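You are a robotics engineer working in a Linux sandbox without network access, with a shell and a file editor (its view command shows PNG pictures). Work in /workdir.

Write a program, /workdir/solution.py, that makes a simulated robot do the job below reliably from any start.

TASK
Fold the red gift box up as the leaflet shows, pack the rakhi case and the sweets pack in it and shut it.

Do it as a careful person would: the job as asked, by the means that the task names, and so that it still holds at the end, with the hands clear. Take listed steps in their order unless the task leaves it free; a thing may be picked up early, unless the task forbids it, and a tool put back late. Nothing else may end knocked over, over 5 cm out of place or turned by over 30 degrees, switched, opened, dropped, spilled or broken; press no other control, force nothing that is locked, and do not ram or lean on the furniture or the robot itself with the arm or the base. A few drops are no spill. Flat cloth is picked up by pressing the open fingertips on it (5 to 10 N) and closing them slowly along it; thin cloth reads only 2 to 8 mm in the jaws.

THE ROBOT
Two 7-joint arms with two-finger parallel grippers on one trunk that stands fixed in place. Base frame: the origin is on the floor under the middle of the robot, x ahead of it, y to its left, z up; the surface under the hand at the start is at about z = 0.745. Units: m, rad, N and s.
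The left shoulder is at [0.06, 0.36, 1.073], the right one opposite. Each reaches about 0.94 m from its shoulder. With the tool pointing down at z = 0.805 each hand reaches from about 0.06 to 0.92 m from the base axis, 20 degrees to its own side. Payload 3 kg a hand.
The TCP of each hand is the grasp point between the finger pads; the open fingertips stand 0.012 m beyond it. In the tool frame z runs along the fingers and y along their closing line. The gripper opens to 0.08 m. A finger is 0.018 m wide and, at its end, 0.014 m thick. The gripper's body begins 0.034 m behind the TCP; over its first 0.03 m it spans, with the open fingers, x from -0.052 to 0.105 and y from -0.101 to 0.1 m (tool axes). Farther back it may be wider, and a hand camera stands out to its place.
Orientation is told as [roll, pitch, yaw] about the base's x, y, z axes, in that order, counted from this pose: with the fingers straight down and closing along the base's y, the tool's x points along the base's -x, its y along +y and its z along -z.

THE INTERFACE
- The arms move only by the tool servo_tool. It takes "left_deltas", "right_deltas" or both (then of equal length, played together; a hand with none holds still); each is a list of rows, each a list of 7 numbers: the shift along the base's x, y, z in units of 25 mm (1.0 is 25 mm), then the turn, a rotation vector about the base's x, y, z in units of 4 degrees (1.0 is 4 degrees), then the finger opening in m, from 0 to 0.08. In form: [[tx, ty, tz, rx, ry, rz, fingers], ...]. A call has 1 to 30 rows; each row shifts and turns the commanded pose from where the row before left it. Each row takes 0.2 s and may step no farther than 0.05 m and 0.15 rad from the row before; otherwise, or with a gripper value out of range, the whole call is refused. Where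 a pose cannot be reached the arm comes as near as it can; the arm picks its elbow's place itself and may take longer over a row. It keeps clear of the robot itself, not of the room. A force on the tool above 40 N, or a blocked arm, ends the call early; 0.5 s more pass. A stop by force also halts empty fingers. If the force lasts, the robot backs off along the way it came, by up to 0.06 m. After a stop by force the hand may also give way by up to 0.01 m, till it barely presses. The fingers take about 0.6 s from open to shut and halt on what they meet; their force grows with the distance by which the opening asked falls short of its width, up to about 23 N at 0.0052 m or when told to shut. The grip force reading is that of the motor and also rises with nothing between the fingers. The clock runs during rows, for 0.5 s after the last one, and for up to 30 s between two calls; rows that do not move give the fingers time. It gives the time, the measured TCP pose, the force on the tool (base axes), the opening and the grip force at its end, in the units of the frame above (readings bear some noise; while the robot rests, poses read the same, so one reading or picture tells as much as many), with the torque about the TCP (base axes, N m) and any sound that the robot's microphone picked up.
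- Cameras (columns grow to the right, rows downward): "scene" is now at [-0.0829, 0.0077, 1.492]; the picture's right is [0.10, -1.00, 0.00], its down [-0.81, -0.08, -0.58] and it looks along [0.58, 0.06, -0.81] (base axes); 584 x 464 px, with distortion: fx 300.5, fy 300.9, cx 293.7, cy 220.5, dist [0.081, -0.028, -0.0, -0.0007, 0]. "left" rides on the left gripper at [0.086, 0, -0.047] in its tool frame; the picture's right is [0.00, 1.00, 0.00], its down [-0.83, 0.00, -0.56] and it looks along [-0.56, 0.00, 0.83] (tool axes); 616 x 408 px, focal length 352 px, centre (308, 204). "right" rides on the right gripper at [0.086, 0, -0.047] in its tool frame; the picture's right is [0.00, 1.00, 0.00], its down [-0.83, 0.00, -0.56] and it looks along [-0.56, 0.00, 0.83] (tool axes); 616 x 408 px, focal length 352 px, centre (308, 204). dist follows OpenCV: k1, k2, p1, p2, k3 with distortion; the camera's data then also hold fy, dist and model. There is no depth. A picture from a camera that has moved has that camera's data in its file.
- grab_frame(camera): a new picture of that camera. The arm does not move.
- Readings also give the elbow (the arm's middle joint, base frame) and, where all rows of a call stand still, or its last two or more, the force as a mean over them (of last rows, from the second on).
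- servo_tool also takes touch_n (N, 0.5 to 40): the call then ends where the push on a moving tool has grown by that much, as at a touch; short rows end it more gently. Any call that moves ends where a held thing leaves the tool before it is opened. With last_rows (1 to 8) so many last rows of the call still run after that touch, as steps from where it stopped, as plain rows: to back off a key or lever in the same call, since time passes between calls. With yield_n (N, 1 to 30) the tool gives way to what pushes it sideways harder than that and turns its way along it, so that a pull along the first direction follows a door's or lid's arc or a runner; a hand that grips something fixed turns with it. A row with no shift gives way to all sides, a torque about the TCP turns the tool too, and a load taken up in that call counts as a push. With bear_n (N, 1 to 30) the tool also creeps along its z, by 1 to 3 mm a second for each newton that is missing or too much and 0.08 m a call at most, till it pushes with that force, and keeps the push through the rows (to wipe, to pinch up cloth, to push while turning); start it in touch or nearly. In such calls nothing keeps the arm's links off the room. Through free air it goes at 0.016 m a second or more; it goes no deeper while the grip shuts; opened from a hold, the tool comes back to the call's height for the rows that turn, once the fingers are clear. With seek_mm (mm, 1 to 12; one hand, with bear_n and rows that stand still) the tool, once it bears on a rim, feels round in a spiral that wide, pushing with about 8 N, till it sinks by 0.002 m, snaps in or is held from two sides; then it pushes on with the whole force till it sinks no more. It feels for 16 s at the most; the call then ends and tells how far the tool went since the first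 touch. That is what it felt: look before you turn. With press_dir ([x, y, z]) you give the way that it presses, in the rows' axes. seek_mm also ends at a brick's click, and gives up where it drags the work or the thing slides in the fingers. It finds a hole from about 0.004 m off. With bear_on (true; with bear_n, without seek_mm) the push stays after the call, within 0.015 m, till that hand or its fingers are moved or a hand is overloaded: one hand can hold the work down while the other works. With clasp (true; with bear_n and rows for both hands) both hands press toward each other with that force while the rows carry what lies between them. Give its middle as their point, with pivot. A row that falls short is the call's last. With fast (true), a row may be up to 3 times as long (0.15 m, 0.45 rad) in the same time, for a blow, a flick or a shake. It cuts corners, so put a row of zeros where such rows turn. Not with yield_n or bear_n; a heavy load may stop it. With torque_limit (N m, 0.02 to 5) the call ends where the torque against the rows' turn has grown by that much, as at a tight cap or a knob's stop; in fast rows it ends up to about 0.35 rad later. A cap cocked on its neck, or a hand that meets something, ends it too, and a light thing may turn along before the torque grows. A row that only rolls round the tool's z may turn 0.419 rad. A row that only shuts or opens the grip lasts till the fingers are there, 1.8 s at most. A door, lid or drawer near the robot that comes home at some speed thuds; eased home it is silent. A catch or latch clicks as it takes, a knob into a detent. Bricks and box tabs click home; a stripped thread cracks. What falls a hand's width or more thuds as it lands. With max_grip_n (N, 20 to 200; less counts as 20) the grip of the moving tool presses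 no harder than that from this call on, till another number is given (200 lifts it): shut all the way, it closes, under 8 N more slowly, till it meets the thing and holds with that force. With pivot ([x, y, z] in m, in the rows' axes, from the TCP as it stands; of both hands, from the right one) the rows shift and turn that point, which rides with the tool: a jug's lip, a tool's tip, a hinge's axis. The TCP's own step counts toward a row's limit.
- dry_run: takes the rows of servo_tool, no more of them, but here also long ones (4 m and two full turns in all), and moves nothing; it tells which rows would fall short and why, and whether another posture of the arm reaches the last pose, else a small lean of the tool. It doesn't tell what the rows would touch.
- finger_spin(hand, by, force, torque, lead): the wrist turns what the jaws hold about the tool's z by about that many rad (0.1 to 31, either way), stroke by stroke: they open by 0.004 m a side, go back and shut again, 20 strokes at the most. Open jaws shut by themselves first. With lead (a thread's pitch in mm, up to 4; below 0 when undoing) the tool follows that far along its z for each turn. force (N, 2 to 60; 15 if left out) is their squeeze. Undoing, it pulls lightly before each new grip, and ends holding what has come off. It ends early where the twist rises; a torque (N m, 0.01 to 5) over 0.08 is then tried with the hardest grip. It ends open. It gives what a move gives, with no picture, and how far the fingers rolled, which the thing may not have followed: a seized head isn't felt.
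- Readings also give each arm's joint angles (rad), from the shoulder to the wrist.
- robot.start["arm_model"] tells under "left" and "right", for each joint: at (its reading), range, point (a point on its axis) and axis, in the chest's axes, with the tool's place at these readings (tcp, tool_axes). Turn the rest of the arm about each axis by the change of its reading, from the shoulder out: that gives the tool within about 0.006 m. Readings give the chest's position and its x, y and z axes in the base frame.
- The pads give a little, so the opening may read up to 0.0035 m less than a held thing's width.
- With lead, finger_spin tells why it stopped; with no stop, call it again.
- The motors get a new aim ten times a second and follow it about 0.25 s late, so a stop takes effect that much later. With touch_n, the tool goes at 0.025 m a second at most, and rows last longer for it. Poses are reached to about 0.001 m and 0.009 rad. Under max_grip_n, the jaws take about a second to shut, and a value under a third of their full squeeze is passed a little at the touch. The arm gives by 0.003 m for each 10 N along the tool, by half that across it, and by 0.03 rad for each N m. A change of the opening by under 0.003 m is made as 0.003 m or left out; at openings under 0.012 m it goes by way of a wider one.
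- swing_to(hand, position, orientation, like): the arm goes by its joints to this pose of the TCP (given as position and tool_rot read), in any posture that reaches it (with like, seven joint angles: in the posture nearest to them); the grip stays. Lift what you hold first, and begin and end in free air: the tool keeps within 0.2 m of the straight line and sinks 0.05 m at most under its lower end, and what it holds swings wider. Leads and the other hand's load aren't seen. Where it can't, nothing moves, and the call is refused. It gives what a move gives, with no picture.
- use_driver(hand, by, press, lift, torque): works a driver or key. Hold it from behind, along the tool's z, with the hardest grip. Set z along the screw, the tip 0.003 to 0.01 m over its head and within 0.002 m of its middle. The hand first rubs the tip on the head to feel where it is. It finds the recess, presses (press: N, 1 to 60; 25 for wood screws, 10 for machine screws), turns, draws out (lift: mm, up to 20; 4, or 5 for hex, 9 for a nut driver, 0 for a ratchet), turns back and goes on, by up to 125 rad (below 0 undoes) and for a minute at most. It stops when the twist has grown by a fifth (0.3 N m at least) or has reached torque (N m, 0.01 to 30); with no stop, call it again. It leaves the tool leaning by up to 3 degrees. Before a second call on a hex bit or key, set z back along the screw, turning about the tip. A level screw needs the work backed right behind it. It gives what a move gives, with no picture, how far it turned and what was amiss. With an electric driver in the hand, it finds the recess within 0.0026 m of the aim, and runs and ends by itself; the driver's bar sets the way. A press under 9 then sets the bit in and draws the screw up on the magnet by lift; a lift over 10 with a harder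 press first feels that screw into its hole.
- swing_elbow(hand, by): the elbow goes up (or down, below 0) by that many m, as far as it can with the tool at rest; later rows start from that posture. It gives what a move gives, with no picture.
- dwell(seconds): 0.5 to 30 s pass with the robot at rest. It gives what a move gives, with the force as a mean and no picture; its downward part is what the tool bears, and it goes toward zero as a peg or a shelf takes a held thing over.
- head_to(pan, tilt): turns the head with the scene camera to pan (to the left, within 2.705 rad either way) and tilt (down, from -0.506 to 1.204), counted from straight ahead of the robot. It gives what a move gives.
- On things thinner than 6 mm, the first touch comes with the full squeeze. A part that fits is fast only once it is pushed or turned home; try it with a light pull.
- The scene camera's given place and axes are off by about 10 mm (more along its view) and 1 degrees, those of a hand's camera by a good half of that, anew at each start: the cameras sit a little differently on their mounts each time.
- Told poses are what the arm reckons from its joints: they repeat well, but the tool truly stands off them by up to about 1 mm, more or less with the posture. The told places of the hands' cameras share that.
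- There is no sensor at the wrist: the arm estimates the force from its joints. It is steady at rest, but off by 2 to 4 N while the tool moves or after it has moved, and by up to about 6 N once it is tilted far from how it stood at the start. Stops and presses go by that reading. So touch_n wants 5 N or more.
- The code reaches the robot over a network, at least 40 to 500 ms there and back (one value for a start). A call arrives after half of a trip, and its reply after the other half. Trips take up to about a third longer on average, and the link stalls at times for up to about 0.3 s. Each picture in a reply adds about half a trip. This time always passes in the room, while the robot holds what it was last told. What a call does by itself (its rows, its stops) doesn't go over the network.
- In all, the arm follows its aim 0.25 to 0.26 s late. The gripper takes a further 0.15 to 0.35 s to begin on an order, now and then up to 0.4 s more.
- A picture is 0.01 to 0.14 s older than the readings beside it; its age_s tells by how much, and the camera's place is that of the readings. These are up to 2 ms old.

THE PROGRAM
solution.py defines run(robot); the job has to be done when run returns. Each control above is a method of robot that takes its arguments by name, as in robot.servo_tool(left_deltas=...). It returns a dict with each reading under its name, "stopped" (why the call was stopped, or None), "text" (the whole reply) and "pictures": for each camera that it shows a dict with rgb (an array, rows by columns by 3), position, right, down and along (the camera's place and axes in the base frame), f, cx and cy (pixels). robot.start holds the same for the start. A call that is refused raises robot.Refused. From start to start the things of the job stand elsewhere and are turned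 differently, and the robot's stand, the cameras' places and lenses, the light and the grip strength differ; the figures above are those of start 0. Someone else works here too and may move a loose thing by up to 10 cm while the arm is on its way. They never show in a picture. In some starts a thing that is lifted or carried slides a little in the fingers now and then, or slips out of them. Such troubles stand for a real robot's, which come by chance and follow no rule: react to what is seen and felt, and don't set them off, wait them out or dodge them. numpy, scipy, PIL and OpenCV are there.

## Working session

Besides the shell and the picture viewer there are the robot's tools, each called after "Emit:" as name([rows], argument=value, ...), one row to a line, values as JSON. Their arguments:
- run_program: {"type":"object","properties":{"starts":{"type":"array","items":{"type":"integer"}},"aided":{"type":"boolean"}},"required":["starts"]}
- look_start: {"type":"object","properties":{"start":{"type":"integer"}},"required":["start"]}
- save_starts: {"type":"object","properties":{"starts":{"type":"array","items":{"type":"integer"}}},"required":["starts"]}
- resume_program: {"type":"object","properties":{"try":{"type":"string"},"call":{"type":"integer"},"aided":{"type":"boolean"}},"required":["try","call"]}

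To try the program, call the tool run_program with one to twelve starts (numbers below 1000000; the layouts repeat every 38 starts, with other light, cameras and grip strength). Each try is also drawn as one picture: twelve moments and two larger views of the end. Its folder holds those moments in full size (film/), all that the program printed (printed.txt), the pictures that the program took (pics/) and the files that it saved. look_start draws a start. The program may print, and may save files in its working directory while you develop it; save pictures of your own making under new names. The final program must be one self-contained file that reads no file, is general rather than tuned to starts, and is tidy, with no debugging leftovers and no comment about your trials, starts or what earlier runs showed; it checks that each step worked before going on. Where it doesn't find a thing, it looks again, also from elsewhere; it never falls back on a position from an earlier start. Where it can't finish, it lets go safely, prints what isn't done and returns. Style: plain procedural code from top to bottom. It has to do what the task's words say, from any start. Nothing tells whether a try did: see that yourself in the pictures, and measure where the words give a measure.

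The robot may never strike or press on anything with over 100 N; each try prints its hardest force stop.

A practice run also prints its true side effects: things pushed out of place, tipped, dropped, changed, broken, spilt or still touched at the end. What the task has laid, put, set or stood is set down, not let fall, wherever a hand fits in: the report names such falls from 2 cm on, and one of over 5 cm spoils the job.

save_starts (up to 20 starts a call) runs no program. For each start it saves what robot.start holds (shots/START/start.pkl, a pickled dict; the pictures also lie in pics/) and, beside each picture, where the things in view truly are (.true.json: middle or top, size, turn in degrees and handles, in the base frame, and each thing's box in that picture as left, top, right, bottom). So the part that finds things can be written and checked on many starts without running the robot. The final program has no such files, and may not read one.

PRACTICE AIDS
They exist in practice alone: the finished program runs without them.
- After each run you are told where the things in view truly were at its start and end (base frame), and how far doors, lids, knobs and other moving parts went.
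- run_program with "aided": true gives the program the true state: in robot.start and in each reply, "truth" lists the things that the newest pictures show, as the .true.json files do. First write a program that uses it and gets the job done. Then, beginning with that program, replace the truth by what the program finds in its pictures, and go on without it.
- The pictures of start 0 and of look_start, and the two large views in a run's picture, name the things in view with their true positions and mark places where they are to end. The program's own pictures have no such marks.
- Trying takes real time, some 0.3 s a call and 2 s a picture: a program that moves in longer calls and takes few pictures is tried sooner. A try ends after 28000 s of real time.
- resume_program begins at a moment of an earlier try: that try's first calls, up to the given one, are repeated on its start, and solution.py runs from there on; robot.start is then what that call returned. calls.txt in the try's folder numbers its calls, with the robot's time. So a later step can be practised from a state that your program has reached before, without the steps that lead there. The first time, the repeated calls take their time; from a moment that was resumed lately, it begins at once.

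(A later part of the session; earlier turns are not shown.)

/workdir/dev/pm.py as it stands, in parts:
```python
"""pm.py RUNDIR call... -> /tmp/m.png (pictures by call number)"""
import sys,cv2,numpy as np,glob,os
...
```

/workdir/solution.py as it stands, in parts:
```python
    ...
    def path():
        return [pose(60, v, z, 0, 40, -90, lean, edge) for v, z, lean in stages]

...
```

```bash
cd /workdir && cmp solution.py dev/final_v2.py
cat > dev/ends.py <<'EOF'
"""ends.py RUNNO -> /tmp/m.png: for each start the last look into the open box and the last look at the shut box"""
import sys,glob,os,cv2,numpy as np
tiles=[]
for d in sorted(glob.glob('/workdir/runs/%s_*'%sys.argv[1]),key=lambda p:int(p.split('start')[-1])):
    ps=sorted(glob.glob(d+'/pics/*_right.png'),key=lambda p:int(os.path.basename(p).split('_')[0]))
    row=[]
    for p in (ps[-2],ps[-1]):
        i=cv2.imread(p)[20:330,90:530]; i=cv2.resize(i,(264,186)); i=np.clip(255*(i/255.)**0.75,0,255).astype(np.uint8)
        cv2.putText(i,d.split('_')[-1],(4,16),0,0.55,(255,80,0),2); row.append(i)
    tiles.append(np.hstack(row))
while len(tiles)%3: tiles.append(tiles[0]*0)
cv2.imwrite('/tmp/m.png',np.vstack([np.hstack(tiles[i:i+3]) for i in range(0,len(tiles),3)]))
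EOF
python3 dev/ends.py 102
```

```text
(no output)
```

View /tmp/m.png

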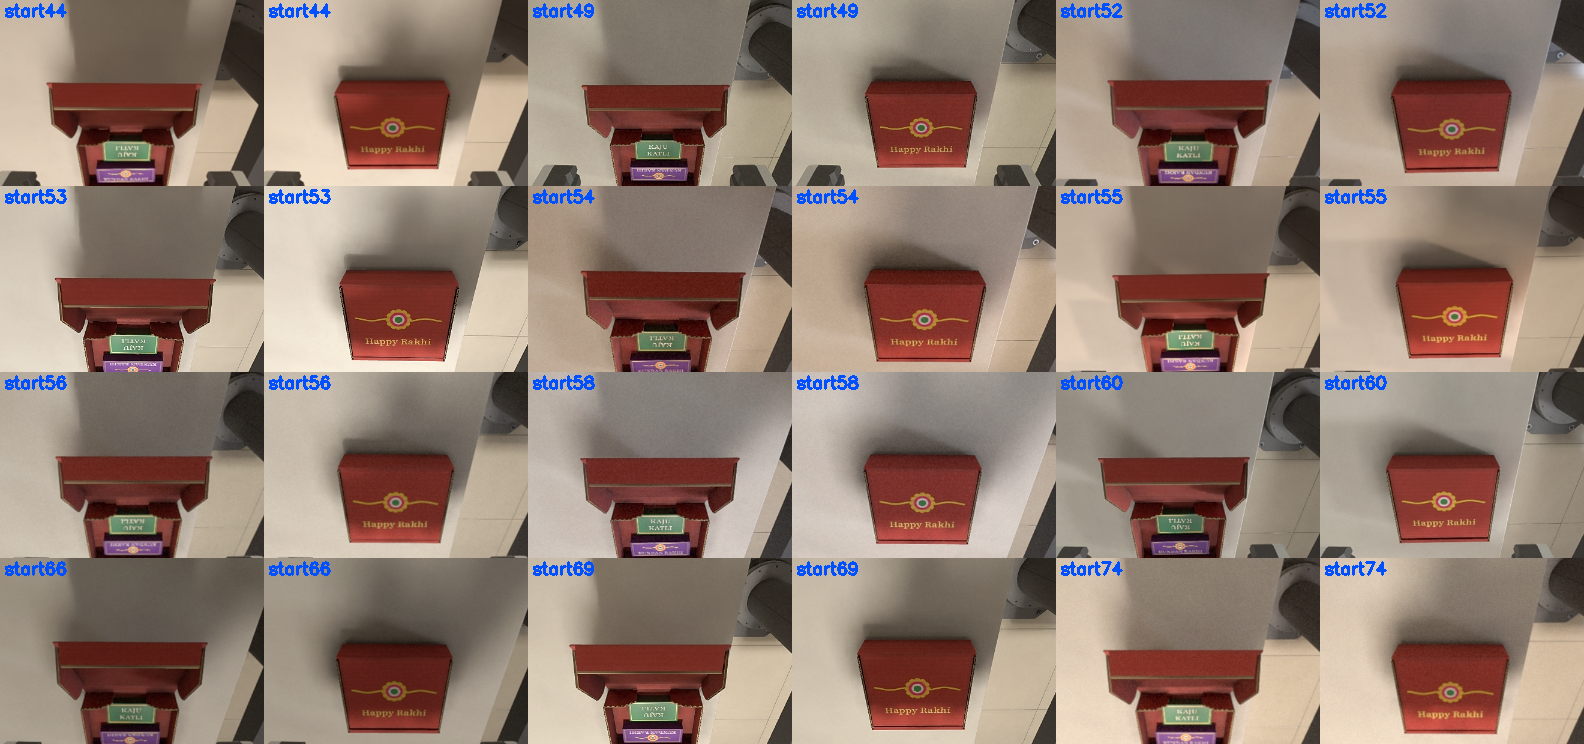

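```bash
cd /workdir && cmp solution.py dev/final_v2.py && echo same && wc -l solution.py && grep -nE "open\(|pickle|truth|imwrite|np\.load|np\.save|json" solution.py; grep -nE "#" solution.py | grep -iE "start |trial|run [0-9]|earlier|debug" ; ls; ls runs 2>/dev/null | tail -5; cat dev/s.sh; cat dev/ends.py
```

```text
same
1477 solution.py
dev
pics
runs
shots
solution.py
src
start0
102_start58
102_start60
102_start66
102_start69
102_start74
# summary of last run (or $1): only trouble lines
cd /workdir; date; n=$(ls runs | tail -1 | cut -c1-3); for d in runs/${1:-$n}_*; do echo "## $d"; sed -E 's/  +/ /g; s/\[ /[/g' $d/log.txt | grep -E 'FAIL|STOP|NOTE|END|ok=0.[0-6]' | grep -v 'click, click' | grep -v 'as was as' | cut -c1-${2:-200}; done
"""ends.py RUNNO -> /tmp/m.png: for each start the last look into the open box and the last look at the shut box"""
import sys,glob,os,cv2,numpy as np
tiles=[]
for d in sorted(glob.glob('/workdir/runs/%s_*'%sys.argv[1]),key=lambda p:int(p.split('start')[-1])):
    ps=sorted(glob.glob(d+'/pics/*_right.png'),key=lambda p:int(os.path.basename(p).split('_')[0]))
    row=[]
    for p in (ps[-2],ps[-1]):
        i=cv2.imread(p)[20:330,90:530]; i=cv2.resize(i,(264,186)); i=np.clip(255*(i/255.)**0.75,0,255).astype(np.uint8)
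        cv2.putText(i,d.split('_')[-1],(4,16),0,0.55,(255,80,0),2); row.append(i)
    tiles.append(np.hstack(row))
while len(tiles)%3: tiles.append(tiles[0]*0)
cv2.imwrite('/tmp/m.png',np.vstack([np.hstack(tiles[i:i+3]) for i in range(0,len(tiles),3)]))
```

```bash
cd /workdir && ls runs | sed -E 's/.*start//' | sort -n | uniq | tr '\n' ' '; echo; ls shots | sort -n | tr '\n' ' '
```

```text
0 1 2 3 4 5 6 7 8 9 10 11 12 13 14 15 16 17 18 19 20 21 22 23 24 25 26 27 28 29 30 31 32 33 34 35 36 37 38 39 40 41 42 43 44 45 46 47 48 49 50 51 52 53 54 55 56 58 60 66 69 74 
0 1 2 3 4 5 6 7 8 9 10 11 12 13 14 15 16 17 18 19 20 21 22 23 24 25 26 27 28 29 30 31 32 33 34 35 36 37 
```

Emit:
run_program(starts=[1036,1045,1047,1049,1050,1051,1052,1053,1055,1056,1058,1059])

```text
start 1036: the program ran to its end; ended at 1209 s after 596 calls; force stops 0; side effects: none; picture: runs/103_start1036/film.png
truly, at the start (base frame, m): red gift box middle [0.578, -0.122, 0.746], turned -117.0 degrees; rakhi case middle [0.588, 0.157, 0.754], turned 135.0 degrees; red gift box inside top [0.58, -0.123, 0.748], turned -117.0 degrees; sweets pack middle [0.593, -0.324, 0.754], turned -61.0 degrees; red gift box right front ear middle [0.441, -0.169, 0.746], turned to -0.0 degrees (shut 90.0, open 0.0); red gift box left front ear middle [0.534, 0.017, 0.746], turned to -0.0 degrees (shut 90.0, open 0.0); red gift box right side middle [0.531, -0.215, 0.746], turned to 0.0 degrees (shut 90.0, open 0.0); red gift box left side middle [0.625, -0.029, 0.746], turned to 0.0 degrees (shut 90.0, open 0.0); orange t-shirt middle [0.771, 0.355, 0.777], its own corners (two of the hem, then the upper outer ends) [[0.692, 0.35, 0.746], [0.764, 0.358, 0.746], [0.82, 0.256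, 0.746], [0.716, 0.432, 0.746]], the middle of its top edge [0.855, 0.332, 0.75], 20% lying open; red gift box right back ear middle [0.62, -0.259, 0.746], turned to 0.0 degrees (shut 90.0, open 0.0); red gift box left back ear middle [0.713, -0.073, 0.746], turned to 0.0 degrees (shut 90.0, open 0.0); red gift box front wall middle [0.49, -0.077, 0.746], turned to -0.0 degrees (shut 90.0, open 0.0); red gift box wall top middle [0.467, -0.065, 0.746], turned to -0.0 degrees (shut 90.0, open 0.0); red gift box inner wall middle [0.444, -0.054, 0.746], turned to 0.0 degrees (shut 90.0, open 0.0); red gift box back wall middle [0.667, -0.167, 0.746], turned to -0.0 degrees (shut 90.0, open 0.0); red gift box right lid wing middle [0.711, -0.294, 0.746], turned to 0.0 degrees (shut 90.0, open 0.0)
truly, at the end (base frame, m): red gift box wall top middle [0.473, 0.135, 0.792], turned to 89.0 degrees (shut 90.0, open 0.0); red gift box lid flap middle [0.473, 0.126, 0.773], turned to 86.6 degrees (shut 90.0, open 0.0); red gift box front wall middle [0.473, 0.138, 0.769], turned to 89.3 degrees (shut 90.0, open 0.0); red gift box back wall middle [0.474, -0.017, 0.769], turned to 87.2 degrees (shut 90.0, open 0.0); red gift box inner wall middle [0.473, 0.131, 0.769], turned to 90.1 degrees (shut 90.0, open 0.0); red gift box lid middle [0.473, 0.054, 0.791], turned to 92.9 degrees (shut 90.0, open 0.0); red gift box left lid wing middle [0.549, 0.057, 0.774], turned to 95.1 degrees (shut 90.0, open 0.0); red gift box right lid wing middle [0.398, 0.056, 0.774], turned to 95.4 degrees (shut 90.0, open 0.0); red gift box left side middle [0.555, 0.062, 0.769], turned to 89.2 degrees (shut 90.0, open 0.0); red gift box right side middle [0.392, 0.061, 0.769], turned to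 90.0 degrees (shut 90.0, open 0.0); orange t-shirt middle [0.771, 0.355, 0.777], its own corners (two of the hem, then the upper outer ends) [[0.692, 0.35, 0.746], [0.764, 0.358, 0.746], [0.82, 0.256, 0.746], [0.716, 0.432, 0.746]], the middle of its top edge [0.855, 0.332, 0.75], 20% lying open
truly, parts that move: red gift box right front ear turns from 90 (shut) to 0 (open) degrees: -0 at the start, -48.5 to 149.5 on the way, 89.6 at the end; red gift box left front ear turns from 90 (shut) to 0 (open) degrees: -0 at the start, -32.9 to 153.4 on the way, 89.6 at the end; red gift box right side turns from 90 (shut) to 0 (open) degrees: 0 at the start, 0 to 151.6 on the way, 90 at the end; red gift box left side turns from 90 (shut) to 0 (open) degrees: 0 at the start, 0 to 147.7 on the way, 89.2 at the end; red gift box right back ear turns from 90 (shut) to 0 (open) degrees: 0 at the start, -48.5 to 157.3 on the way, 89.4 at the end; red gift box left back ear turns from 90 (shut) to 0 (open) degrees: 0 at the start, -32.9 to 156.3 on the way, 89.3 at the end; red gift box front wall turns from 90 (shut) to 0 (open) degrees: -0 at the start, -0 to 90.6 on the way, 89.3 at the end; red gift box wall top turns from 90 (shut) to 0 (open) degrees: -0 at the start, -0 to 98.5 on the way, 89 at the end
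The box is folded, packed and shut.

start 1045: the program ran to its end; ended at 1088 s after 594 calls; force stops 0; side effects: none; picture: runs/103_start1045/film.png
truly, at the start (base frame, m): red gift box middle [0.471, 0.08, 0.746], turned -109.0 degrees; rakhi case middle [0.478, 0.291, 0.754], turned -163.0 degrees; red gift box inside top [0.473, 0.079, 0.748], turned -109.0 degrees; sweets pack middle [0.44, -0.183, 0.754], turned 123.0 degrees; orange t-shirt middle [0.671, 0.455, 0.777], its own corners (two of the hem, then the upper outer ends) [[0.592, 0.45, 0.746], [0.664, 0.458, 0.746], [0.72, 0.356, 0.746], [0.616, 0.532, 0.746]], the middle of its top edge [0.755, 0.432, 0.75], 20% lying open; red gift box left side middle [0.504, 0.179, 0.746], turned to 0.0 degrees (shut 90.0, open 0.0); red gift box left back ear middle [0.598, 0.147, 0.746], turned to 0.0 degrees (shut 90.0, open 0.0); red gift box left front ear middle [0.408, 0.211, 0.746], turned to -0.0 degrees (shut 90.0, open 0.0); red gift box right back ear middle [0.531, -0.05, 0.746], turned to 0.0 degrees (shut 90.0, open 0.0); red gift box right lid wing middle [0.627, -0.072, 0.746], turned to 0.0 degrees (shut 90.0, open 0.0); red gift box right side middle [0.438, -0.019, 0.746], turned to 0.0 degrees (shut 90.0, open 0.0); red gift box lid middle [0.654, 0.018, 0.746], turned to 0.0 degrees (shut 90.0, open 0.0); red gift box left lid wing middle [0.687, 0.107, 0.746], turned to 0.0 degrees (shut 90.0, open 0.0); red gift box back wall middle [0.565, 0.048, 0.746], turned to -0.0 degrees (shut 90.0, open 0.0); red gift box lid flap middle [0.739, -0.01, 0.746], turned to 0.0 degrees (shut 90.0, open 0.0); red gift box front wall middle [0.377, 0.112, 0.746], turned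 to -0.0 degrees (shut 90.0, open 0.0)
truly, at the end (base frame, m): red gift box wall top middle [0.438, 0.135, 0.792], turned to 87.9 degrees (shut 90.0, open 0.0); red gift box back wall middle [0.438, -0.016, 0.769], turned to 87.2 degrees (shut 90.0, open 0.0); red gift box front wall middle [0.438, 0.139, 0.769], turned to 89.3 degrees (shut 90.0, open 0.0); red gift box lid flap middle [0.438, 0.127, 0.772], turned to 86.4 degrees (shut 90.0, open 0.0); red gift box inner wall middle [0.438, 0.131, 0.77], turned to 91.1 degrees (shut 90.0, open 0.0); red gift box lid middle [0.438, 0.055, 0.791], turned to 93.1 degrees (shut 90.0, open 0.0); red gift box left lid wing middle [0.514, 0.058, 0.774], turned to 93.6 degrees (shut 90.0, open 0.0); red gift box right lid wing middle [0.362, 0.057, 0.774], turned to 94.0 degrees (shut 90.0, open 0.0); red gift box left side middle [0.52, 0.062, 0.769], turned to 89.2 degrees (shut 90.0, open 0.0); red gift box right side middle [0.356, 0.061, 0.769], turned to 89.5 degrees (shut 90.0, open 0.0); orange t-shirt middle [0.671, 0.455, 0.777], its own corners (two of the hem, then the upper outer ends) [[0.592, 0.45, 0.746], [0.664, 0.458, 0.746], [0.72, 0.356, 0.746], [0.616, 0.532, 0.746]], the middle of its top edge [0.755, 0.432, 0.75], 20% lying open
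truly, parts that move: red gift box left side turns from 90 (shut) to 0 (open) degrees: 0 at the start, 0 to 147.4 on the way, 89.2 at the end; red gift box left back ear turns from 90 (shut) to 0 (open) degrees: 0 at the start, -31.5 to 150.8 on the way, 89.3 at the end; red gift box left front ear turns from 90 (shut) to 0 (open) degrees: -0 at the start, -31.5 to 151.9 on the way, 89.6 at the end; red gift box right back ear turns from 90 (shut) to 0 (open) degrees: 0 at the start, -48.8 to 158.2 on the way, 89.4 at the end; red gift box right lid wing turns from 90 (shut) to 0 (open) degrees: 0 at the start, 0 to 159.9 on the way, 94 at the end; red gift box right side turns from 90 (shut) to 0 (open) degrees: 0 at the start, 0 to 151.7 on the way, 89.5 at the end; red gift box lid turns from 90 (shut) to 0 (open) degrees: 0 at the start, -0.9 to 93.1 on the way, 93.1 at the end; red gift box left lid wing turns from 90 (shut) to 0 (open) degrees: 0 at the start, 0 to 159.3 on the way, 93.6 at the end
The box is folded, packed and shut.

start 1047: the program ran to its end; ended at 1217 s after 589 calls; force stops 0; side effects: none; picture: runs/103_start1047/film.png
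truly, at the start (base frame, m): red gift box middle [0.541, 0.108, 0.746], turned -69.0 degrees; rakhi case middle [0.544, 0.37, 0.754], turned -27.0 degrees; red gift box inside top [0.542, 0.109, 0.748], turned -69.0 degrees; sweets pack middle [0.581, -0.138, 0.754], turned 15.0 degrees; red gift box left side middle [0.503, 0.205, 0.746], turned to 0.0 degrees (shut 90.0, open 0.0); red gift box left front ear middle [0.408, 0.168, 0.746], turned to -0.0 degrees (shut 90.0, open 0.0); red gift box right front ear middle [0.484, -0.026, 0.746], turned to -0.0 degrees (shut 90.0, open 0.0); red gift box right side middle [0.579, 0.011, 0.746], turned to 0.0 degrees (shut 90.0, open 0.0); red gift box left back ear middle [0.595, 0.241, 0.746], turned to 0.0 degrees (shut 90.0, open 0.0); red gift box right back ear middle [0.67, 0.047, 0.746], turned to 0.0 degrees (shut 90.0, open 0.0); red gift box front wall middle [0.448, 0.072, 0.746], turned to -0.0 degrees (shut 90.0, open 0.0); red gift box wall top middle [0.424, 0.063, 0.746], turned to -0.0 degrees (shut 90.0, open 0.0); red gift box inner wall middle [0.4, 0.054, 0.746], turned to 0.0 degrees (shut 90.0, open 0.0); red gift box left lid wing middle [0.689, 0.267, 0.746], turned to 0.0 degrees (shut 90.0, open 0.0); red gift box back wall middle [0.633, 0.144, 0.746], turned to -0.0 degrees (shut 90.0, open 0.0); red gift box right lid wing middle [0.758, 0.092, 0.746], turned to 0.0 degrees (shut 90.0, open 0.0)
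truly, at the end (base frame, m): red gift box wall top middle [0.473, 0.135, 0.792], turned to 88.7 degrees (shut 90.0, open 0.0); red gift box back wall middle [0.474, -0.016, 0.769], turned to 87.2 degrees (shut 90.0, open 0.0); red gift box front wall middle [0.473, 0.138, 0.769], turned to 89.3 degrees (shut 90.0, open 0.0); red gift box lid flap middle [0.473, 0.127, 0.772], turned to 86.4 degrees (shut 90.0, open 0.0); red gift box inner wall middle [0.473, 0.131, 0.769], turned to 90.4 degrees (shut 90.0, open 0.0); red gift box lid middle [0.474, 0.054, 0.791], turned to 93.1 degrees (shut 90.0, open 0.0); red gift box left lid wing middle [0.549, 0.057, 0.774], turned to 94.7 degrees (shut 90.0, open 0.0); red gift box right lid wing middle [0.398, 0.057, 0.774], turned to 95.1 degrees (shut 90.0, open 0.0); red gift box left side middle [0.555, 0.062, 0.769], turned to 89.2 degrees (shut 90.0, open 0.0); red gift box right side middle [0.392, 0.061, 0.769], turned to 89.8 degrees (shut 90.0, open 0.0)
truly, parts that move: red gift box left side turns from 90 (shut) to 0 (open) degrees: 0 at the start, 0 to 146.6 on the way, 89.2 at the end; red gift box left front ear turns from 90 (shut) to 0 (open) degrees: -0 at the start, -27.9 to 148.5 on the way, 89.6 at the end; red gift box right front ear turns from 90 (shut) to 0 (open) degrees: -0 at the start, -37.3 to 150.2 on the way, 89.6 at the end; red gift box right side turns from 90 (shut) to 0 (open) degrees: 0 at the start, 0 to 148.7 on the way, 89.8 at the end; red gift box left back ear turns from 90 (shut) to 0 (open) degrees: 0 at the start, -27.9 to 149.8 on the way, 89.3 at the end; red gift box right back ear turns from 90 (shut) to 0 (open) degrees: 0 at the start, -37.2 to 156.4 on the way,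 89.4 at the end; red gift box front wall turns from 90 (shut) to 0 (open) degrees: -0 at the start, -0 to 90.6 on the way, 89.3 at the end; red gift box wall top turns from 90 (shut) to 0 (open) degrees: -0 at the start, -0 to 98.5 on the way, 88.7 at the end
The box is folded, packed and shut.

start 1049: the program ran to its end; ended at 1305 s after 580 calls; force stops 0; side effects: none; picture: runs/103_start1049/film.png
truly, at the start (base frame, m): red gift box middle [0.56, 0.056, 0.746], turned -63.0 degrees; rakhi case middle [0.529, 0.374, 0.754], turned -111.0 degrees; red gift box inside top [0.562, 0.057, 0.748], turned -63.0 degrees; sweets pack middle [0.555, -0.229, 0.754], turned 176.0 degrees; red gift box right side middle [0.607, -0.037, 0.746], turned to 0.0 degrees (shut 90.0, open 0.0); red gift box left back ear middle [0.602, 0.193, 0.746], turned to 0.0 degrees (shut 90.0, open 0.0); red gift box right front ear middle [0.516, -0.083, 0.746], turned to -0.0 degrees (shut 90.0, open 0.0); red gift box right back ear middle [0.695, 0.008, 0.746], turned to 0.0 degrees (shut 90.0, open 0.0); red gift box left lid wing middle [0.693, 0.228, 0.746], turned to 0.0 degrees (shut 90.0, open 0.0); red gift box left side middle [0.514, 0.149, 0.746], turned to 0.0 degrees (shut 90.0, open 0.0); orange t-shirt middle [0.771, 0.504, 0.777], its own corners (two of the hem, then the upper outer ends) [[0.692, 0.5, 0.746], [0.764, 0.508, 0.746], [0.82, 0.406, 0.746], [0.716, 0.581, 0.746]], the middle of its top edge [0.855, 0.482, 0.75], 20% lying open; red gift box right lid wing middle [0.778, 0.06, 0.746], turned to 0.0 degrees (shut 90.0, open 0.0); red gift box back wall middle [0.649, 0.101, 0.746], turned to -0.0 degrees (shut 90.0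, open 0.0); red gift box lid middle [0.733, 0.143, 0.746], turned to 0.0 degrees (shut 90.0, open 0.0); red gift box front wall middle [0.472, 0.011, 0.746], turned to -0.0 degrees (shut 90.0, open 0.0); red gift box wall top middle [0.449, 0.0, 0.746], turned to -0.0 degrees (shut 90.0, open 0.0)
truly, at the end (base frame, m): red gift box wall top middle [0.474, 0.133, 0.792], turned to 88.4 degrees (shut 90.0, open 0.0); red gift box lid flap middle [0.474, 0.125, 0.776], turned to 87.5 degrees (shut 90.0, open 0.0); red gift box front wall middle [0.474, 0.137, 0.769], turned to 89.3 degrees (shut 90.0, open 0.0); red gift box back wall middle [0.475, -0.018, 0.769], turned to 87.1 degrees (shut 90.0, open 0.0); red gift box inner wall middle [0.474, 0.13, 0.77], turned to 90.7 degrees (shut 90.0, open 0.0); red gift box lid middle [0.474, 0.053, 0.793], turned to 91.8 degrees (shut 90.0, open 0.0); red gift box left lid wing middle [0.55, 0.056, 0.776], turned to 93.7 degrees (shut 90.0, open 0.0); red gift box right lid wing middle [0.399, 0.056, 0.776], turned to 94.7 degrees (shut 90.0, open 0.0); red gift box left side middle [0.556, 0.06, 0.769], turned to 89.8 degrees (shut 90.0, open 0.0); red gift box right side middle [0.393, 0.06, 0.769], turned to 89.8 degrees (shut 90.0, open 0.0)
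truly, parts that move: red gift box right side turns from 90 (shut) to 0 (open) degrees: 0 at the start, 0 to 148.1 on the way, 89.8 at the end; red gift box left back ear turns from 90 (shut) to 0 (open) degrees: 0 at the start, -33.8 to 153.5 on the way, 89.4 at the end; red gift box right front ear turns from 90 (shut) to 0 (open) degrees: -0 at the start, -34.5 to 151.4 on the way, 89.6 at the end; red gift box right back ear turns from 90 (shut) to 0 (open) degrees: 0 at the start, -34.4 to 157 on the way, 89.4 at the end; red gift box left lid wing turns from 90 (shut) to 0 (open) degrees: 0 at the start, 0 to 158.9 on the way, 93.7 at the end; red gift box left side turns from 90 (shut) to 0 (open) degrees: 0 at the start, 0 to 147.9 on the way, 89.8 at the end; red gift box right lid wing turns from 90 (shut) to 0 (open) degrees: 0 at the start, 0 to 160.8 on the way, 94.7 at the end; red gift box back wall turns from 90 (shut) to 0 (open) degrees: -0 at the start, -2 to 90.6 on the way, 87.1 at the end
The box is folded, packed and shut.

start 1050: the program ran to its end; ended at 1188 s after 596 calls; force stops 0; side effects: none; picture: runs/103_start1050/film.png
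truly, at the start (base frame, m): red gift box middle [0.569, -0.035, 0.746], turned -101.0 degrees; rakhi case middle [0.573, 0.204, 0.754], turned -63.0 degrees; red gift box inside top [0.571, -0.035, 0.748], turned -101.0 degrees; sweets pack middle [0.539, -0.242, 0.754], turned -58.0 degrees; red gift box right side middle [0.55, -0.137, 0.746], turned to 0.0 degrees (shut 90.0, open 0.0); red gift box right back ear middle [0.647, -0.155, 0.746], turned to 0.0 degrees (shut 90.0, open 0.0); orange t-shirt middle [0.771, 0.405, 0.777], its own corners (two of the hem, then the upper outer ends) [[0.692, 0.4, 0.746], [0.764, 0.408, 0.746], [0.82, 0.306, 0.746], [0.716, 0.482, 0.746]], the middle of its top edge [0.855, 0.382, 0.75], 20% lying open; red gift box left side middle [0.589, 0.068, 0.746], turned to 0.0 degrees (shut 90.0, open 0.0); red gift box left back ear middle [0.686, 0.049, 0.746], turned to 0.0 degrees (shut 90.0, open 0.0); red gift box right front ear middle [0.45, -0.118, 0.746], turned to -0.0 degrees (shut 90.0, open 0.0); red gift box left front ear middle [0.489, 0.087, 0.746], turned to -0.0 degrees (shut 90.0, open 0.0); red gift box right lid wing middle [0.744, -0.164, 0.746], turned to 0.0 degrees (shut 90.0, open 0.0); red gift box back wall middle [0.667, -0.053, 0.746], turned to -0.0 degrees (shut 90.0, open 0.0); red gift box left lid wing middle [0.779, 0.021, 0.746], turned to 0.0 degrees (shut 90.0, open 0.0); red gift box front wall middle [0.472, -0.016, 0.746], turned to -0.0 degrees (shut 90.0, open 0.0); red gift box lid middle [0.759, -0.071, 0.746], turned to 0.0 degrees (shut 90.0, open 0.0)
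truly, at the end (base frame, m): red gift box wall top middle [0.473, 0.133, 0.792], turned to 88.4 degrees (shut 90.0, open 0.0); red gift box back wall middle [0.474, -0.018, 0.769], turned to 87.2 degrees (shut 90.0, open 0.0); red gift box front wall middle [0.473, 0.137, 0.769], turned to 89.3 degrees (shut 90.0, open 0.0); red gift box lid flap middle [0.473, 0.125, 0.772], turned to 86.4 degrees (shut 90.0, open 0.0); red gift box inner wall middle [0.473, 0.129, 0.77], turned to 90.7 degrees (shut 90.0, open 0.0); red gift box lid middle [0.474, 0.053, 0.791], turned to 93.1 degrees (shut 90.0, open 0.0); red gift box left lid wing middle [0.549, 0.055, 0.774], turned to 94.0 degrees (shut 90.0, open 0.0); red gift box right lid wing middle [0.398, 0.055, 0.774], turned to 95.8 degrees (shut 90.0, open 0.0); red gift box right side middle [0.392, 0.06, 0.769], turned to 89.9 degrees (shut 90.0, open 0.0); red gift box left side middle [0.555, 0.06, 0.769], turned to 89.2 degrees (shut 90.0, open 0.0); orange t-shirt middle [0.771, 0.405, 0.777], its own corners (two of the hem, then the upper outer ends) [[0.692, 0.4, 0.746], [0.764, 0.408, 0.746], [0.82, 0.306, 0.746], [0.716, 0.482, 0.746]], the middle of its top edge [0.855, 0.382, 0.75], 20% lying open
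truly, parts that move: red gift box right side turns from 90 (shut) to 0 (open) degrees: 0 at the start, 0 to 149.6 on the way, 89.9 at the end; red gift box right back ear turns from 90 (shut) to 0 (open) degrees: 0 at the start, -40.8 to 158 on the way, 89.4 at the end; red gift box left side turns from 90 (shut) to 0 (open) degrees: 0 at the start, 0 to 146.5 on the way, 89.2 at the end; red gift box left back ear turns from 90 (shut) to 0 (open) degrees: 0 at the start, -27.9 to 155 on the way, 89.3 at the end; red gift box right front ear turns from 90 (shut) to 0 (open) degrees: -0 at the start, -40.9 to 153.1 on the way, 89.6 at the end; red gift box left front ear turns from 90 (shut) to 0 (open) degrees: -0 at the start, -27.9 to 150 on the way, 89.6 at the end; red gift box right lid wing turns from 90 (shut) to 0 (open) degrees: 0 at the start, 0 to 162.8 on the way, 95.8 at the end; red gift box back wall turns from 90 (shut) to 0 (open) degrees: -0 at the start, -1.3 to 90.5 on the way, 87.2 at the end
The box is folded, packed and shut.

start 1051: the program ran to its end; ended at 1381 s after 635 calls; force stops 1, the hardest at 40 N; side effects: none; picture: runs/103_start1051/film.png
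truly, at the start (base frame, m): red gift box middle [0.574, 0.018, 0.746], turned -110.0 degrees; rakhi case middle [0.567, 0.299, 0.754], turned 146.0 degrees; red gift box inside top [0.575, 0.018, 0.748], turned -110.0 degrees; sweets pack middle [0.543, -0.223, 0.754], turned 48.0 degrees; red gift box right back ear middle [0.632, -0.113, 0.746], turned to 0.0 degrees (shut 90.0, open 0.0); red gift box left front ear middle [0.513, 0.15, 0.746], turned to -0.0 degrees (shut 90.0, open 0.0); red gift box right lid wing middle [0.727, -0.136, 0.746], turned to 0.0 degrees (shut 90.0, open 0.0); red gift box left side middle [0.609, 0.116, 0.746], turned to 0.0 degrees (shut 90.0, open 0.0); red gift box right side middle [0.539, -0.08, 0.746], turned to 0.0 degrees (shut 90.0, open 0.0); red gift box back wall middle [0.667, -0.015, 0.746], turned to -0.0 degrees (shut 90.0, open 0.0); red gift box lid middle [0.756, -0.047, 0.746], turned to 0.0 degrees (shut 90.0, open 0.0); red gift box front wall middle [0.48, 0.052, 0.746], turned to -0.0 degrees (shut 90.0, open 0.0); red gift box wall top middle [0.456, 0.06, 0.746], turned to -0.0 degrees (shut 90.0, open 0.0); red gift box inner wall middle [0.432, 0.069, 0.746], turned to 0.0 degrees (shut 90.0, open 0.0); red gift box left back ear middle [0.702, 0.083, 0.746], turned to 0.0 degrees (shut 90.0, open 0.0); red gift box lid flap middle [0.84, -0.077, 0.746], turned to 0.0 degrees (shut 90.0, open 0.0)
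truly, at the end (base frame, m): red gift box wall top middle [0.472, 0.134, 0.792], turned to 86.7 degrees (shut 90.0, open 0.0); red gift box back wall middle [0.472, -0.017, 0.769], turned to 87.2 degrees (shut 90.0, open 0.0); red gift box lid flap middle [0.472, 0.126, 0.773], turned to 86.5 degrees (shut 90.0, open 0.0); red gift box front wall middle [0.472, 0.137, 0.769], turned to 89.3 degrees (shut 90.0, open 0.0); red gift box inner wall middle [0.472, 0.13, 0.77], turned to 92.4 degrees (shut 90.0, open 0.0); red gift box lid middle [0.472, 0.053, 0.791], turned to 93.0 degrees (shut 90.0, open 0.0); red gift box left lid wing middle [0.548, 0.056, 0.774], turned to 94.4 degrees (shut 90.0, open 0.0); red gift box right lid wing middle [0.397, 0.056, 0.774], turned to 96.3 degrees (shut 90.0, open 0.0); red gift box left side middle [0.554, 0.061, 0.769], turned to 89.2 degrees (shut 90.0, open 0.0); red gift box right side middle [0.39, 0.061, 0.769], turned to 89.2 degrees (shut 90.0, open 0.0)
truly, parts that move: red gift box right back ear turns from 90 (shut) to 0 (open) degrees: 0 at the start, -37.7 to 153.8 on the way, 89.3 at the end; red gift box left front ear turns from 90 (shut) to 0 (open) degrees: -0 at the start, -28.1 to 150.1 on the way, 89.6 at the end; red gift box right lid wing turns from 90 (shut) to 0 (open) degrees: 0 at the start, 0 to 163.4 on the way, 96.3 at the end; red gift box left side turns from 90 (shut) to 0 (open) degrees: 0 at the start, 0 to 146.7 on the way, 89.2 at the end; red gift box right side turns from 90 (shut) to 0 (open) degrees: 0 at the start, 0 to 148.9 on the way, 89.2 at the end; red gift box back wall turns from 90 (shut) to 0 (open) degrees: -0 at the start, -2 to 90.6 on the way, 87.2 at the end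; red gift box lid turns from 90 (shut) to 0 (open) degrees: 0 at the start, -1.1 to 93 on the way, 93 at the end; red gift box front wall turns from 90 (shut) to 0 (open) degrees: -0 at the start, -0 to 90.5 on the way, 89.3 at the end
Trouble while folding the flap: stopped in row 4 (right hand): the force on the tool passed its limit at 40 N (the readings are from after the stop); the commanded pose is now the measured one.
The box is folded, packed and shut.

start 1052: the program ran to its end; ended at 1118 s after 584 calls; force stops 0; side effects: none; picture: runs/103_start1052/film.png
truly, at the start (base frame, m): red gift box middle [0.493, 0.012, 0.746], turned -86.0 degrees; rakhi case middle [0.437, 0.301, 0.754], turned -63.0 degrees; red gift box inside top [0.494, 0.012, 0.748], turned -86.0 degrees; sweets pack middle [0.448, -0.275, 0.754], turned 27.0 degrees; red gift box right side middle [0.5, -0.092, 0.746], turned to 0.0 degrees (shut 90.0, open 0.0); red gift box right back ear middle [0.598, -0.085, 0.746], turned to 0.0 degrees (shut 90.0, open 0.0); red gift box left side middle [0.486, 0.116, 0.746], turned to 0.0 degrees (shut 90.0, open 0.0); red gift box left back ear middle [0.584, 0.122, 0.746], turned to 0.0 degrees (shut 90.0, open 0.0); red gift box right front ear middle [0.398, -0.099, 0.746], turned to -0.0 degrees (shut 90.0, open 0.0); red gift box left front ear middle [0.384, 0.109, 0.746], turned to -0.0 degrees (shut 90.0, open 0.0); red gift box right lid wing middle [0.695, -0.069, 0.746], turned to 0.0 degrees (shut 90.0, open 0.0); red gift box back wall middle [0.592, 0.018, 0.746], turned to -0.0 degrees (shut 90.0, open 0.0); red gift box left lid wing middle [0.682, 0.119, 0.746], turned to 0.0 degrees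 (shut 90.0, open 0.0); red gift box front wall middle [0.394, 0.005, 0.746], turned to -0.0 degrees (shut 90.0, open 0.0); orange t-shirt middle [0.671, 0.455, 0.777], its own corners (two of the hem, then the upper outer ends) [[0.592, 0.45, 0.746], [0.664, 0.458, 0.746], [0.72, 0.356, 0.746], [0.616, 0.532, 0.746]], the middle of its top edge [0.755, 0.432, 0.75], 20% lying open; red gift box wall top middle [0.368, 0.003, 0.746], turned to -0.0 degrees (shut 90.0, open 0.0)
truly, at the end (base frame, m): red gift box wall top middle [0.437, 0.135, 0.792], turned to 87.7 degrees (shut 90.0, open 0.0); red gift box lid flap middle [0.437, 0.126, 0.774], turned to 86.8 degrees (shut 90.0, open 0.0); red gift box front wall middle [0.437, 0.138, 0.769], turned to 89.3 degrees (shut 90.0, open 0.0); red gift box back wall middle [0.437, -0.017, 0.769], turned to 87.2 degrees (shut 90.0, open 0.0); red gift box inner wall middle [0.437, 0.131, 0.77], turned to 91.3 degrees (shut 90.0, open 0.0); red gift box lid middle [0.437, 0.054, 0.792], turned to 92.7 degrees (shut 90.0, open 0.0); red gift box left lid wing middle [0.513, 0.057, 0.774], turned to 93.6 degrees (shut 90.0, open 0.0); red gift box right lid wing middle [0.362, 0.057, 0.775], turned to 95.3 degrees (shut 90.0, open 0.0); red gift box left side middle [0.519, 0.061, 0.769], turned to 89.1 degrees (shut 90.0, open 0.0); red gift box right side middle [0.355, 0.062, 0.769], turned to 89.6 degrees (shut 90.0, open 0.0); orange t-shirt middle [0.671, 0.455, 0.777], its own corners (two of the hem, then the upper outer ends) [[0.592, 0.45, 0.746], [0.664, 0.458, 0.746], [0.72, 0.356, 0.746], [0.616, 0.532, 0.746]], the middle of its top edge [0.755, 0.432, 0.75], 20% lying open
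truly, parts that move: red gift box right side turns from 90 (shut) to 0 (open) degrees: 0 at the start, 0 to 150.8 on the way, 89.6 at the end; red gift box right back ear turns from 90 (shut) to 0 (open) degrees: 0 at the start, -45.3 to 157.5 on the way, 89.4 at the end; red gift box left side turns from 90 (shut) to 0 (open) degrees: 0 at the start, 0 to 147.6 on the way, 89.1 at the end; red gift box left back ear turns from 90 (shut) to 0 (open) degrees: 0 at the start, -32.3 to 155.9 on the way, 89.3 at the end; red gift box right front ear turns from 90 (shut) to 0 (open) degrees: -0 at the start, -45.3 to 152.5 on the way, 89.6 at the end; red gift box left front ear turns from 90 (shut) to 0 (open) degrees: -0 at the start, -32.4 to 151.6 on the way, 89.6 at the end; red gift box right lid wing turns from 90 (shut) to 0 (open) degrees: 0 at the start, 0 to 162.1 on the way, 95.3 at the end; red gift box back wall turns from 90 (shut) to 0 (open) degrees: -0 at the start, -1.4 to 90.6 on the way, 87.2 at the end
The box is folded, packed and shut.

start 1053: the program ran to its end; ended at 1211 s after 596 calls; force stops 0; side effects: none; picture: runs/103_start1053/film.png
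truly, at the start (base frame, m): red gift box middle [0.487, -0.029, 0.746], turned -60.0 degrees; rakhi case middle [0.524, 0.245, 0.754], turned 9.0 degrees; red gift box inside top [0.489, -0.028, 0.748], turned -60.0 degrees; sweets pack middle [0.516, -0.255, 0.754], turned -151.0 degrees; red gift box right side middle [0.539, -0.119, 0.746], turned to 0.0 degrees (shut 90.0, open 0.0); red gift box right front ear middle [0.451, -0.17, 0.746], turned to -0.0 degrees (shut 90.0, open 0.0); red gift box left lid wing middle [0.611, 0.15, 0.746], turned to 0.0 degrees (shut 90.0, open 0.0); red gift box right back ear middle [0.624, -0.07, 0.746], turned to 0.0 degrees (shut 90.0, open 0.0); red gift box left back ear middle [0.521, 0.11, 0.746], turned to 0.0 degrees (shut 90.0, open 0.0); red gift box lid middle [0.655, 0.067, 0.746], turned to 0.0 degrees (shut 90.0, open 0.0); red gift box back wall middle [0.573, 0.02, 0.746], turned to -0.0 degrees (shut 90.0, open 0.0); red gift box lid flap middle [0.732, 0.112, 0.746], turned to 0.0 degrees (shut 90.0, open 0.0); red gift box left side middle [0.435, 0.061, 0.746], turned to 0.0 degrees (shut 90.0, open 0.0); red gift box front wall middle [0.401, -0.078, 0.746], turned to -0.0 degrees (shut 90.0, open 0.0); red gift box wall top middle [0.379, -0.091, 0.746], turned to -0.0 degrees (shut 90.0, open 0.0); red gift box right lid wing middle [0.704, -0.013, 0.746], turned to 0.0 degrees (shut 90.0, open 0.0)
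truly, at the end (base frame, m): red gift box wall top middle [0.437, 0.134, 0.792], turned to 86.9 degrees (shut 90.0, open 0.0); red gift box lid flap middle [0.438, 0.126, 0.774], turned to 86.8 degrees (shut 90.0, open 0.0); red gift box back wall middle [0.439, -0.017, 0.769], turned to 87.2 degrees (shut 90.0, open 0.0); red gift box front wall middle [0.437, 0.137, 0.769], turned to 89.3 degrees (shut 90.0, open 0.0); red gift box inner wall middle [0.437, 0.13, 0.77], turned to 92.2 degrees (shut 90.0, open 0.0); red gift box lid middle [0.438, 0.053, 0.792], turned to 92.7 degrees (shut 90.0, open 0.0); red gift box right lid wing middle [0.362, 0.055, 0.775], turned to 93.5 degrees (shut 90.0, open 0.0); red gift box left lid wing middle [0.515, 0.057, 0.775], turned to 91.5 degrees (shut 90.0, open 0.0); red gift box left side middle [0.52, 0.061, 0.769], turned to 89.8 degrees (shut 90.0, open 0.0); red gift box right side middle [0.357, 0.06, 0.769], turned to 90.1 degrees (shut 90.0, open 0.0); orange t-shirt middle [0.721, 0.455, 0.777], its own corners (two of the hem, then the upper outer ends) [[0.642, 0.45, 0.746], [0.714, 0.458, 0.746], [0.77, 0.356, 0.746], [0.666, 0.532, 0.746]], the middle of its top edge [0.805, 0.432, 0.75], 20% lying open
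truly, parts that move: red gift box right side turns from 90 (shut) to 0 (open) degrees: 0 at the start, 0 to 149.7 on the way, 90.1 at the end; red gift box right front ear turns from 90 (shut) to 0 (open) degrees: -0 at the start, -41.2 to 149.4 on the way, 89.6 at the end; red gift box left lid wing turns from 90 (shut) to 0 (open) degrees: 0 at the start, 0 to 155.7 on the way, 91.5 at the end; red gift box right back ear turns from 90 (shut) to 0 (open) degrees: 0 at the start, -41.1 to 155.5 on the way, 89.4 at the end; red gift box left back ear turns from 90 (shut) to 0 (open) degrees: 0 at the start, -37 to 158.2 on the way, 89.4 at the end; red gift box lid turns from 90 (shut) to 0 (open) degrees: 0 at the start, -1.4 to 92.7 on the way, 92.7 at the end; red gift box back wall turns from 90 (shut) to 0 (open) degrees: -0 at the start, -2.3 to 90.5 on the way, 87.2 at the end; red gift box lid flap turns from 90 (shut) to 0 (open) degrees: 0 at the start, 0 to 108.6 on the way, 86.8 at the end
The box is folded, packed and shut.

start 1055: the program ran to its end; ended at 1341 s after 590 calls; force stops 0; side effects: none; picture: runs/103_start1055/film.png
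truly, at the start (base frame, m): red gift box middle [0.464, -0.005, 0.746], turned -74.0 degrees; rakhi case middle [0.501, 0.258, 0.754], turned 60.0 degrees; red gift box inside top [0.466, -0.004, 0.748], turned -74.0 degrees; sweets pack middle [0.437, -0.28, 0.754], turned -83.0 degrees; orange t-shirt middle [0.671, 0.454, 0.777], its own corners (two of the hem, then the upper outer ends) [[0.592, 0.45, 0.746], [0.664, 0.458, 0.746], [0.72, 0.356, 0.746], [0.616, 0.531, 0.746]], the middle of its top edge [0.755, 0.432, 0.75], 20% lying open; red gift box left lid wing middle [0.627, 0.139, 0.746], turned to 0.0 degrees (shut 90.0, open 0.0); red gift box left back ear middle [0.531, 0.122, 0.746], turned to 0.0 degrees (shut 90.0, open 0.0); red gift box right side middle [0.493, -0.105, 0.746], turned to 0.0 degrees (shut 90.0, open 0.0); red gift box right back ear middle [0.588, -0.078, 0.746], turned to 0.0 degrees (shut 90.0, open 0.0); red gift box lid middle [0.65, 0.048, 0.746], turned to 0.0 degrees (shut 90.0, open 0.0); red gift box lid flap middle [0.736, 0.073, 0.746], turned to 0.0 degrees (shut 90.0, open 0.0); red gift box left side middle [0.436, 0.095, 0.746], turned to 0.0 degrees (shut 90.0, open 0.0); red gift box right front ear middle [0.395, -0.133, 0.746], turned to -0.0 degrees (shut 90.0, open 0.0); red gift box back wall middle [0.56, 0.022, 0.746], turned to -0.0 degrees (shut 90.0, open 0.0); red gift box right lid wing middle [0.679, -0.042, 0.746], turned to 0.0 degrees (shut 90.0, open 0.0); red gift box front wall middle [0.369, -0.032, 0.746], turned to -0.0 degrees (shut 90.0, open 0.0)
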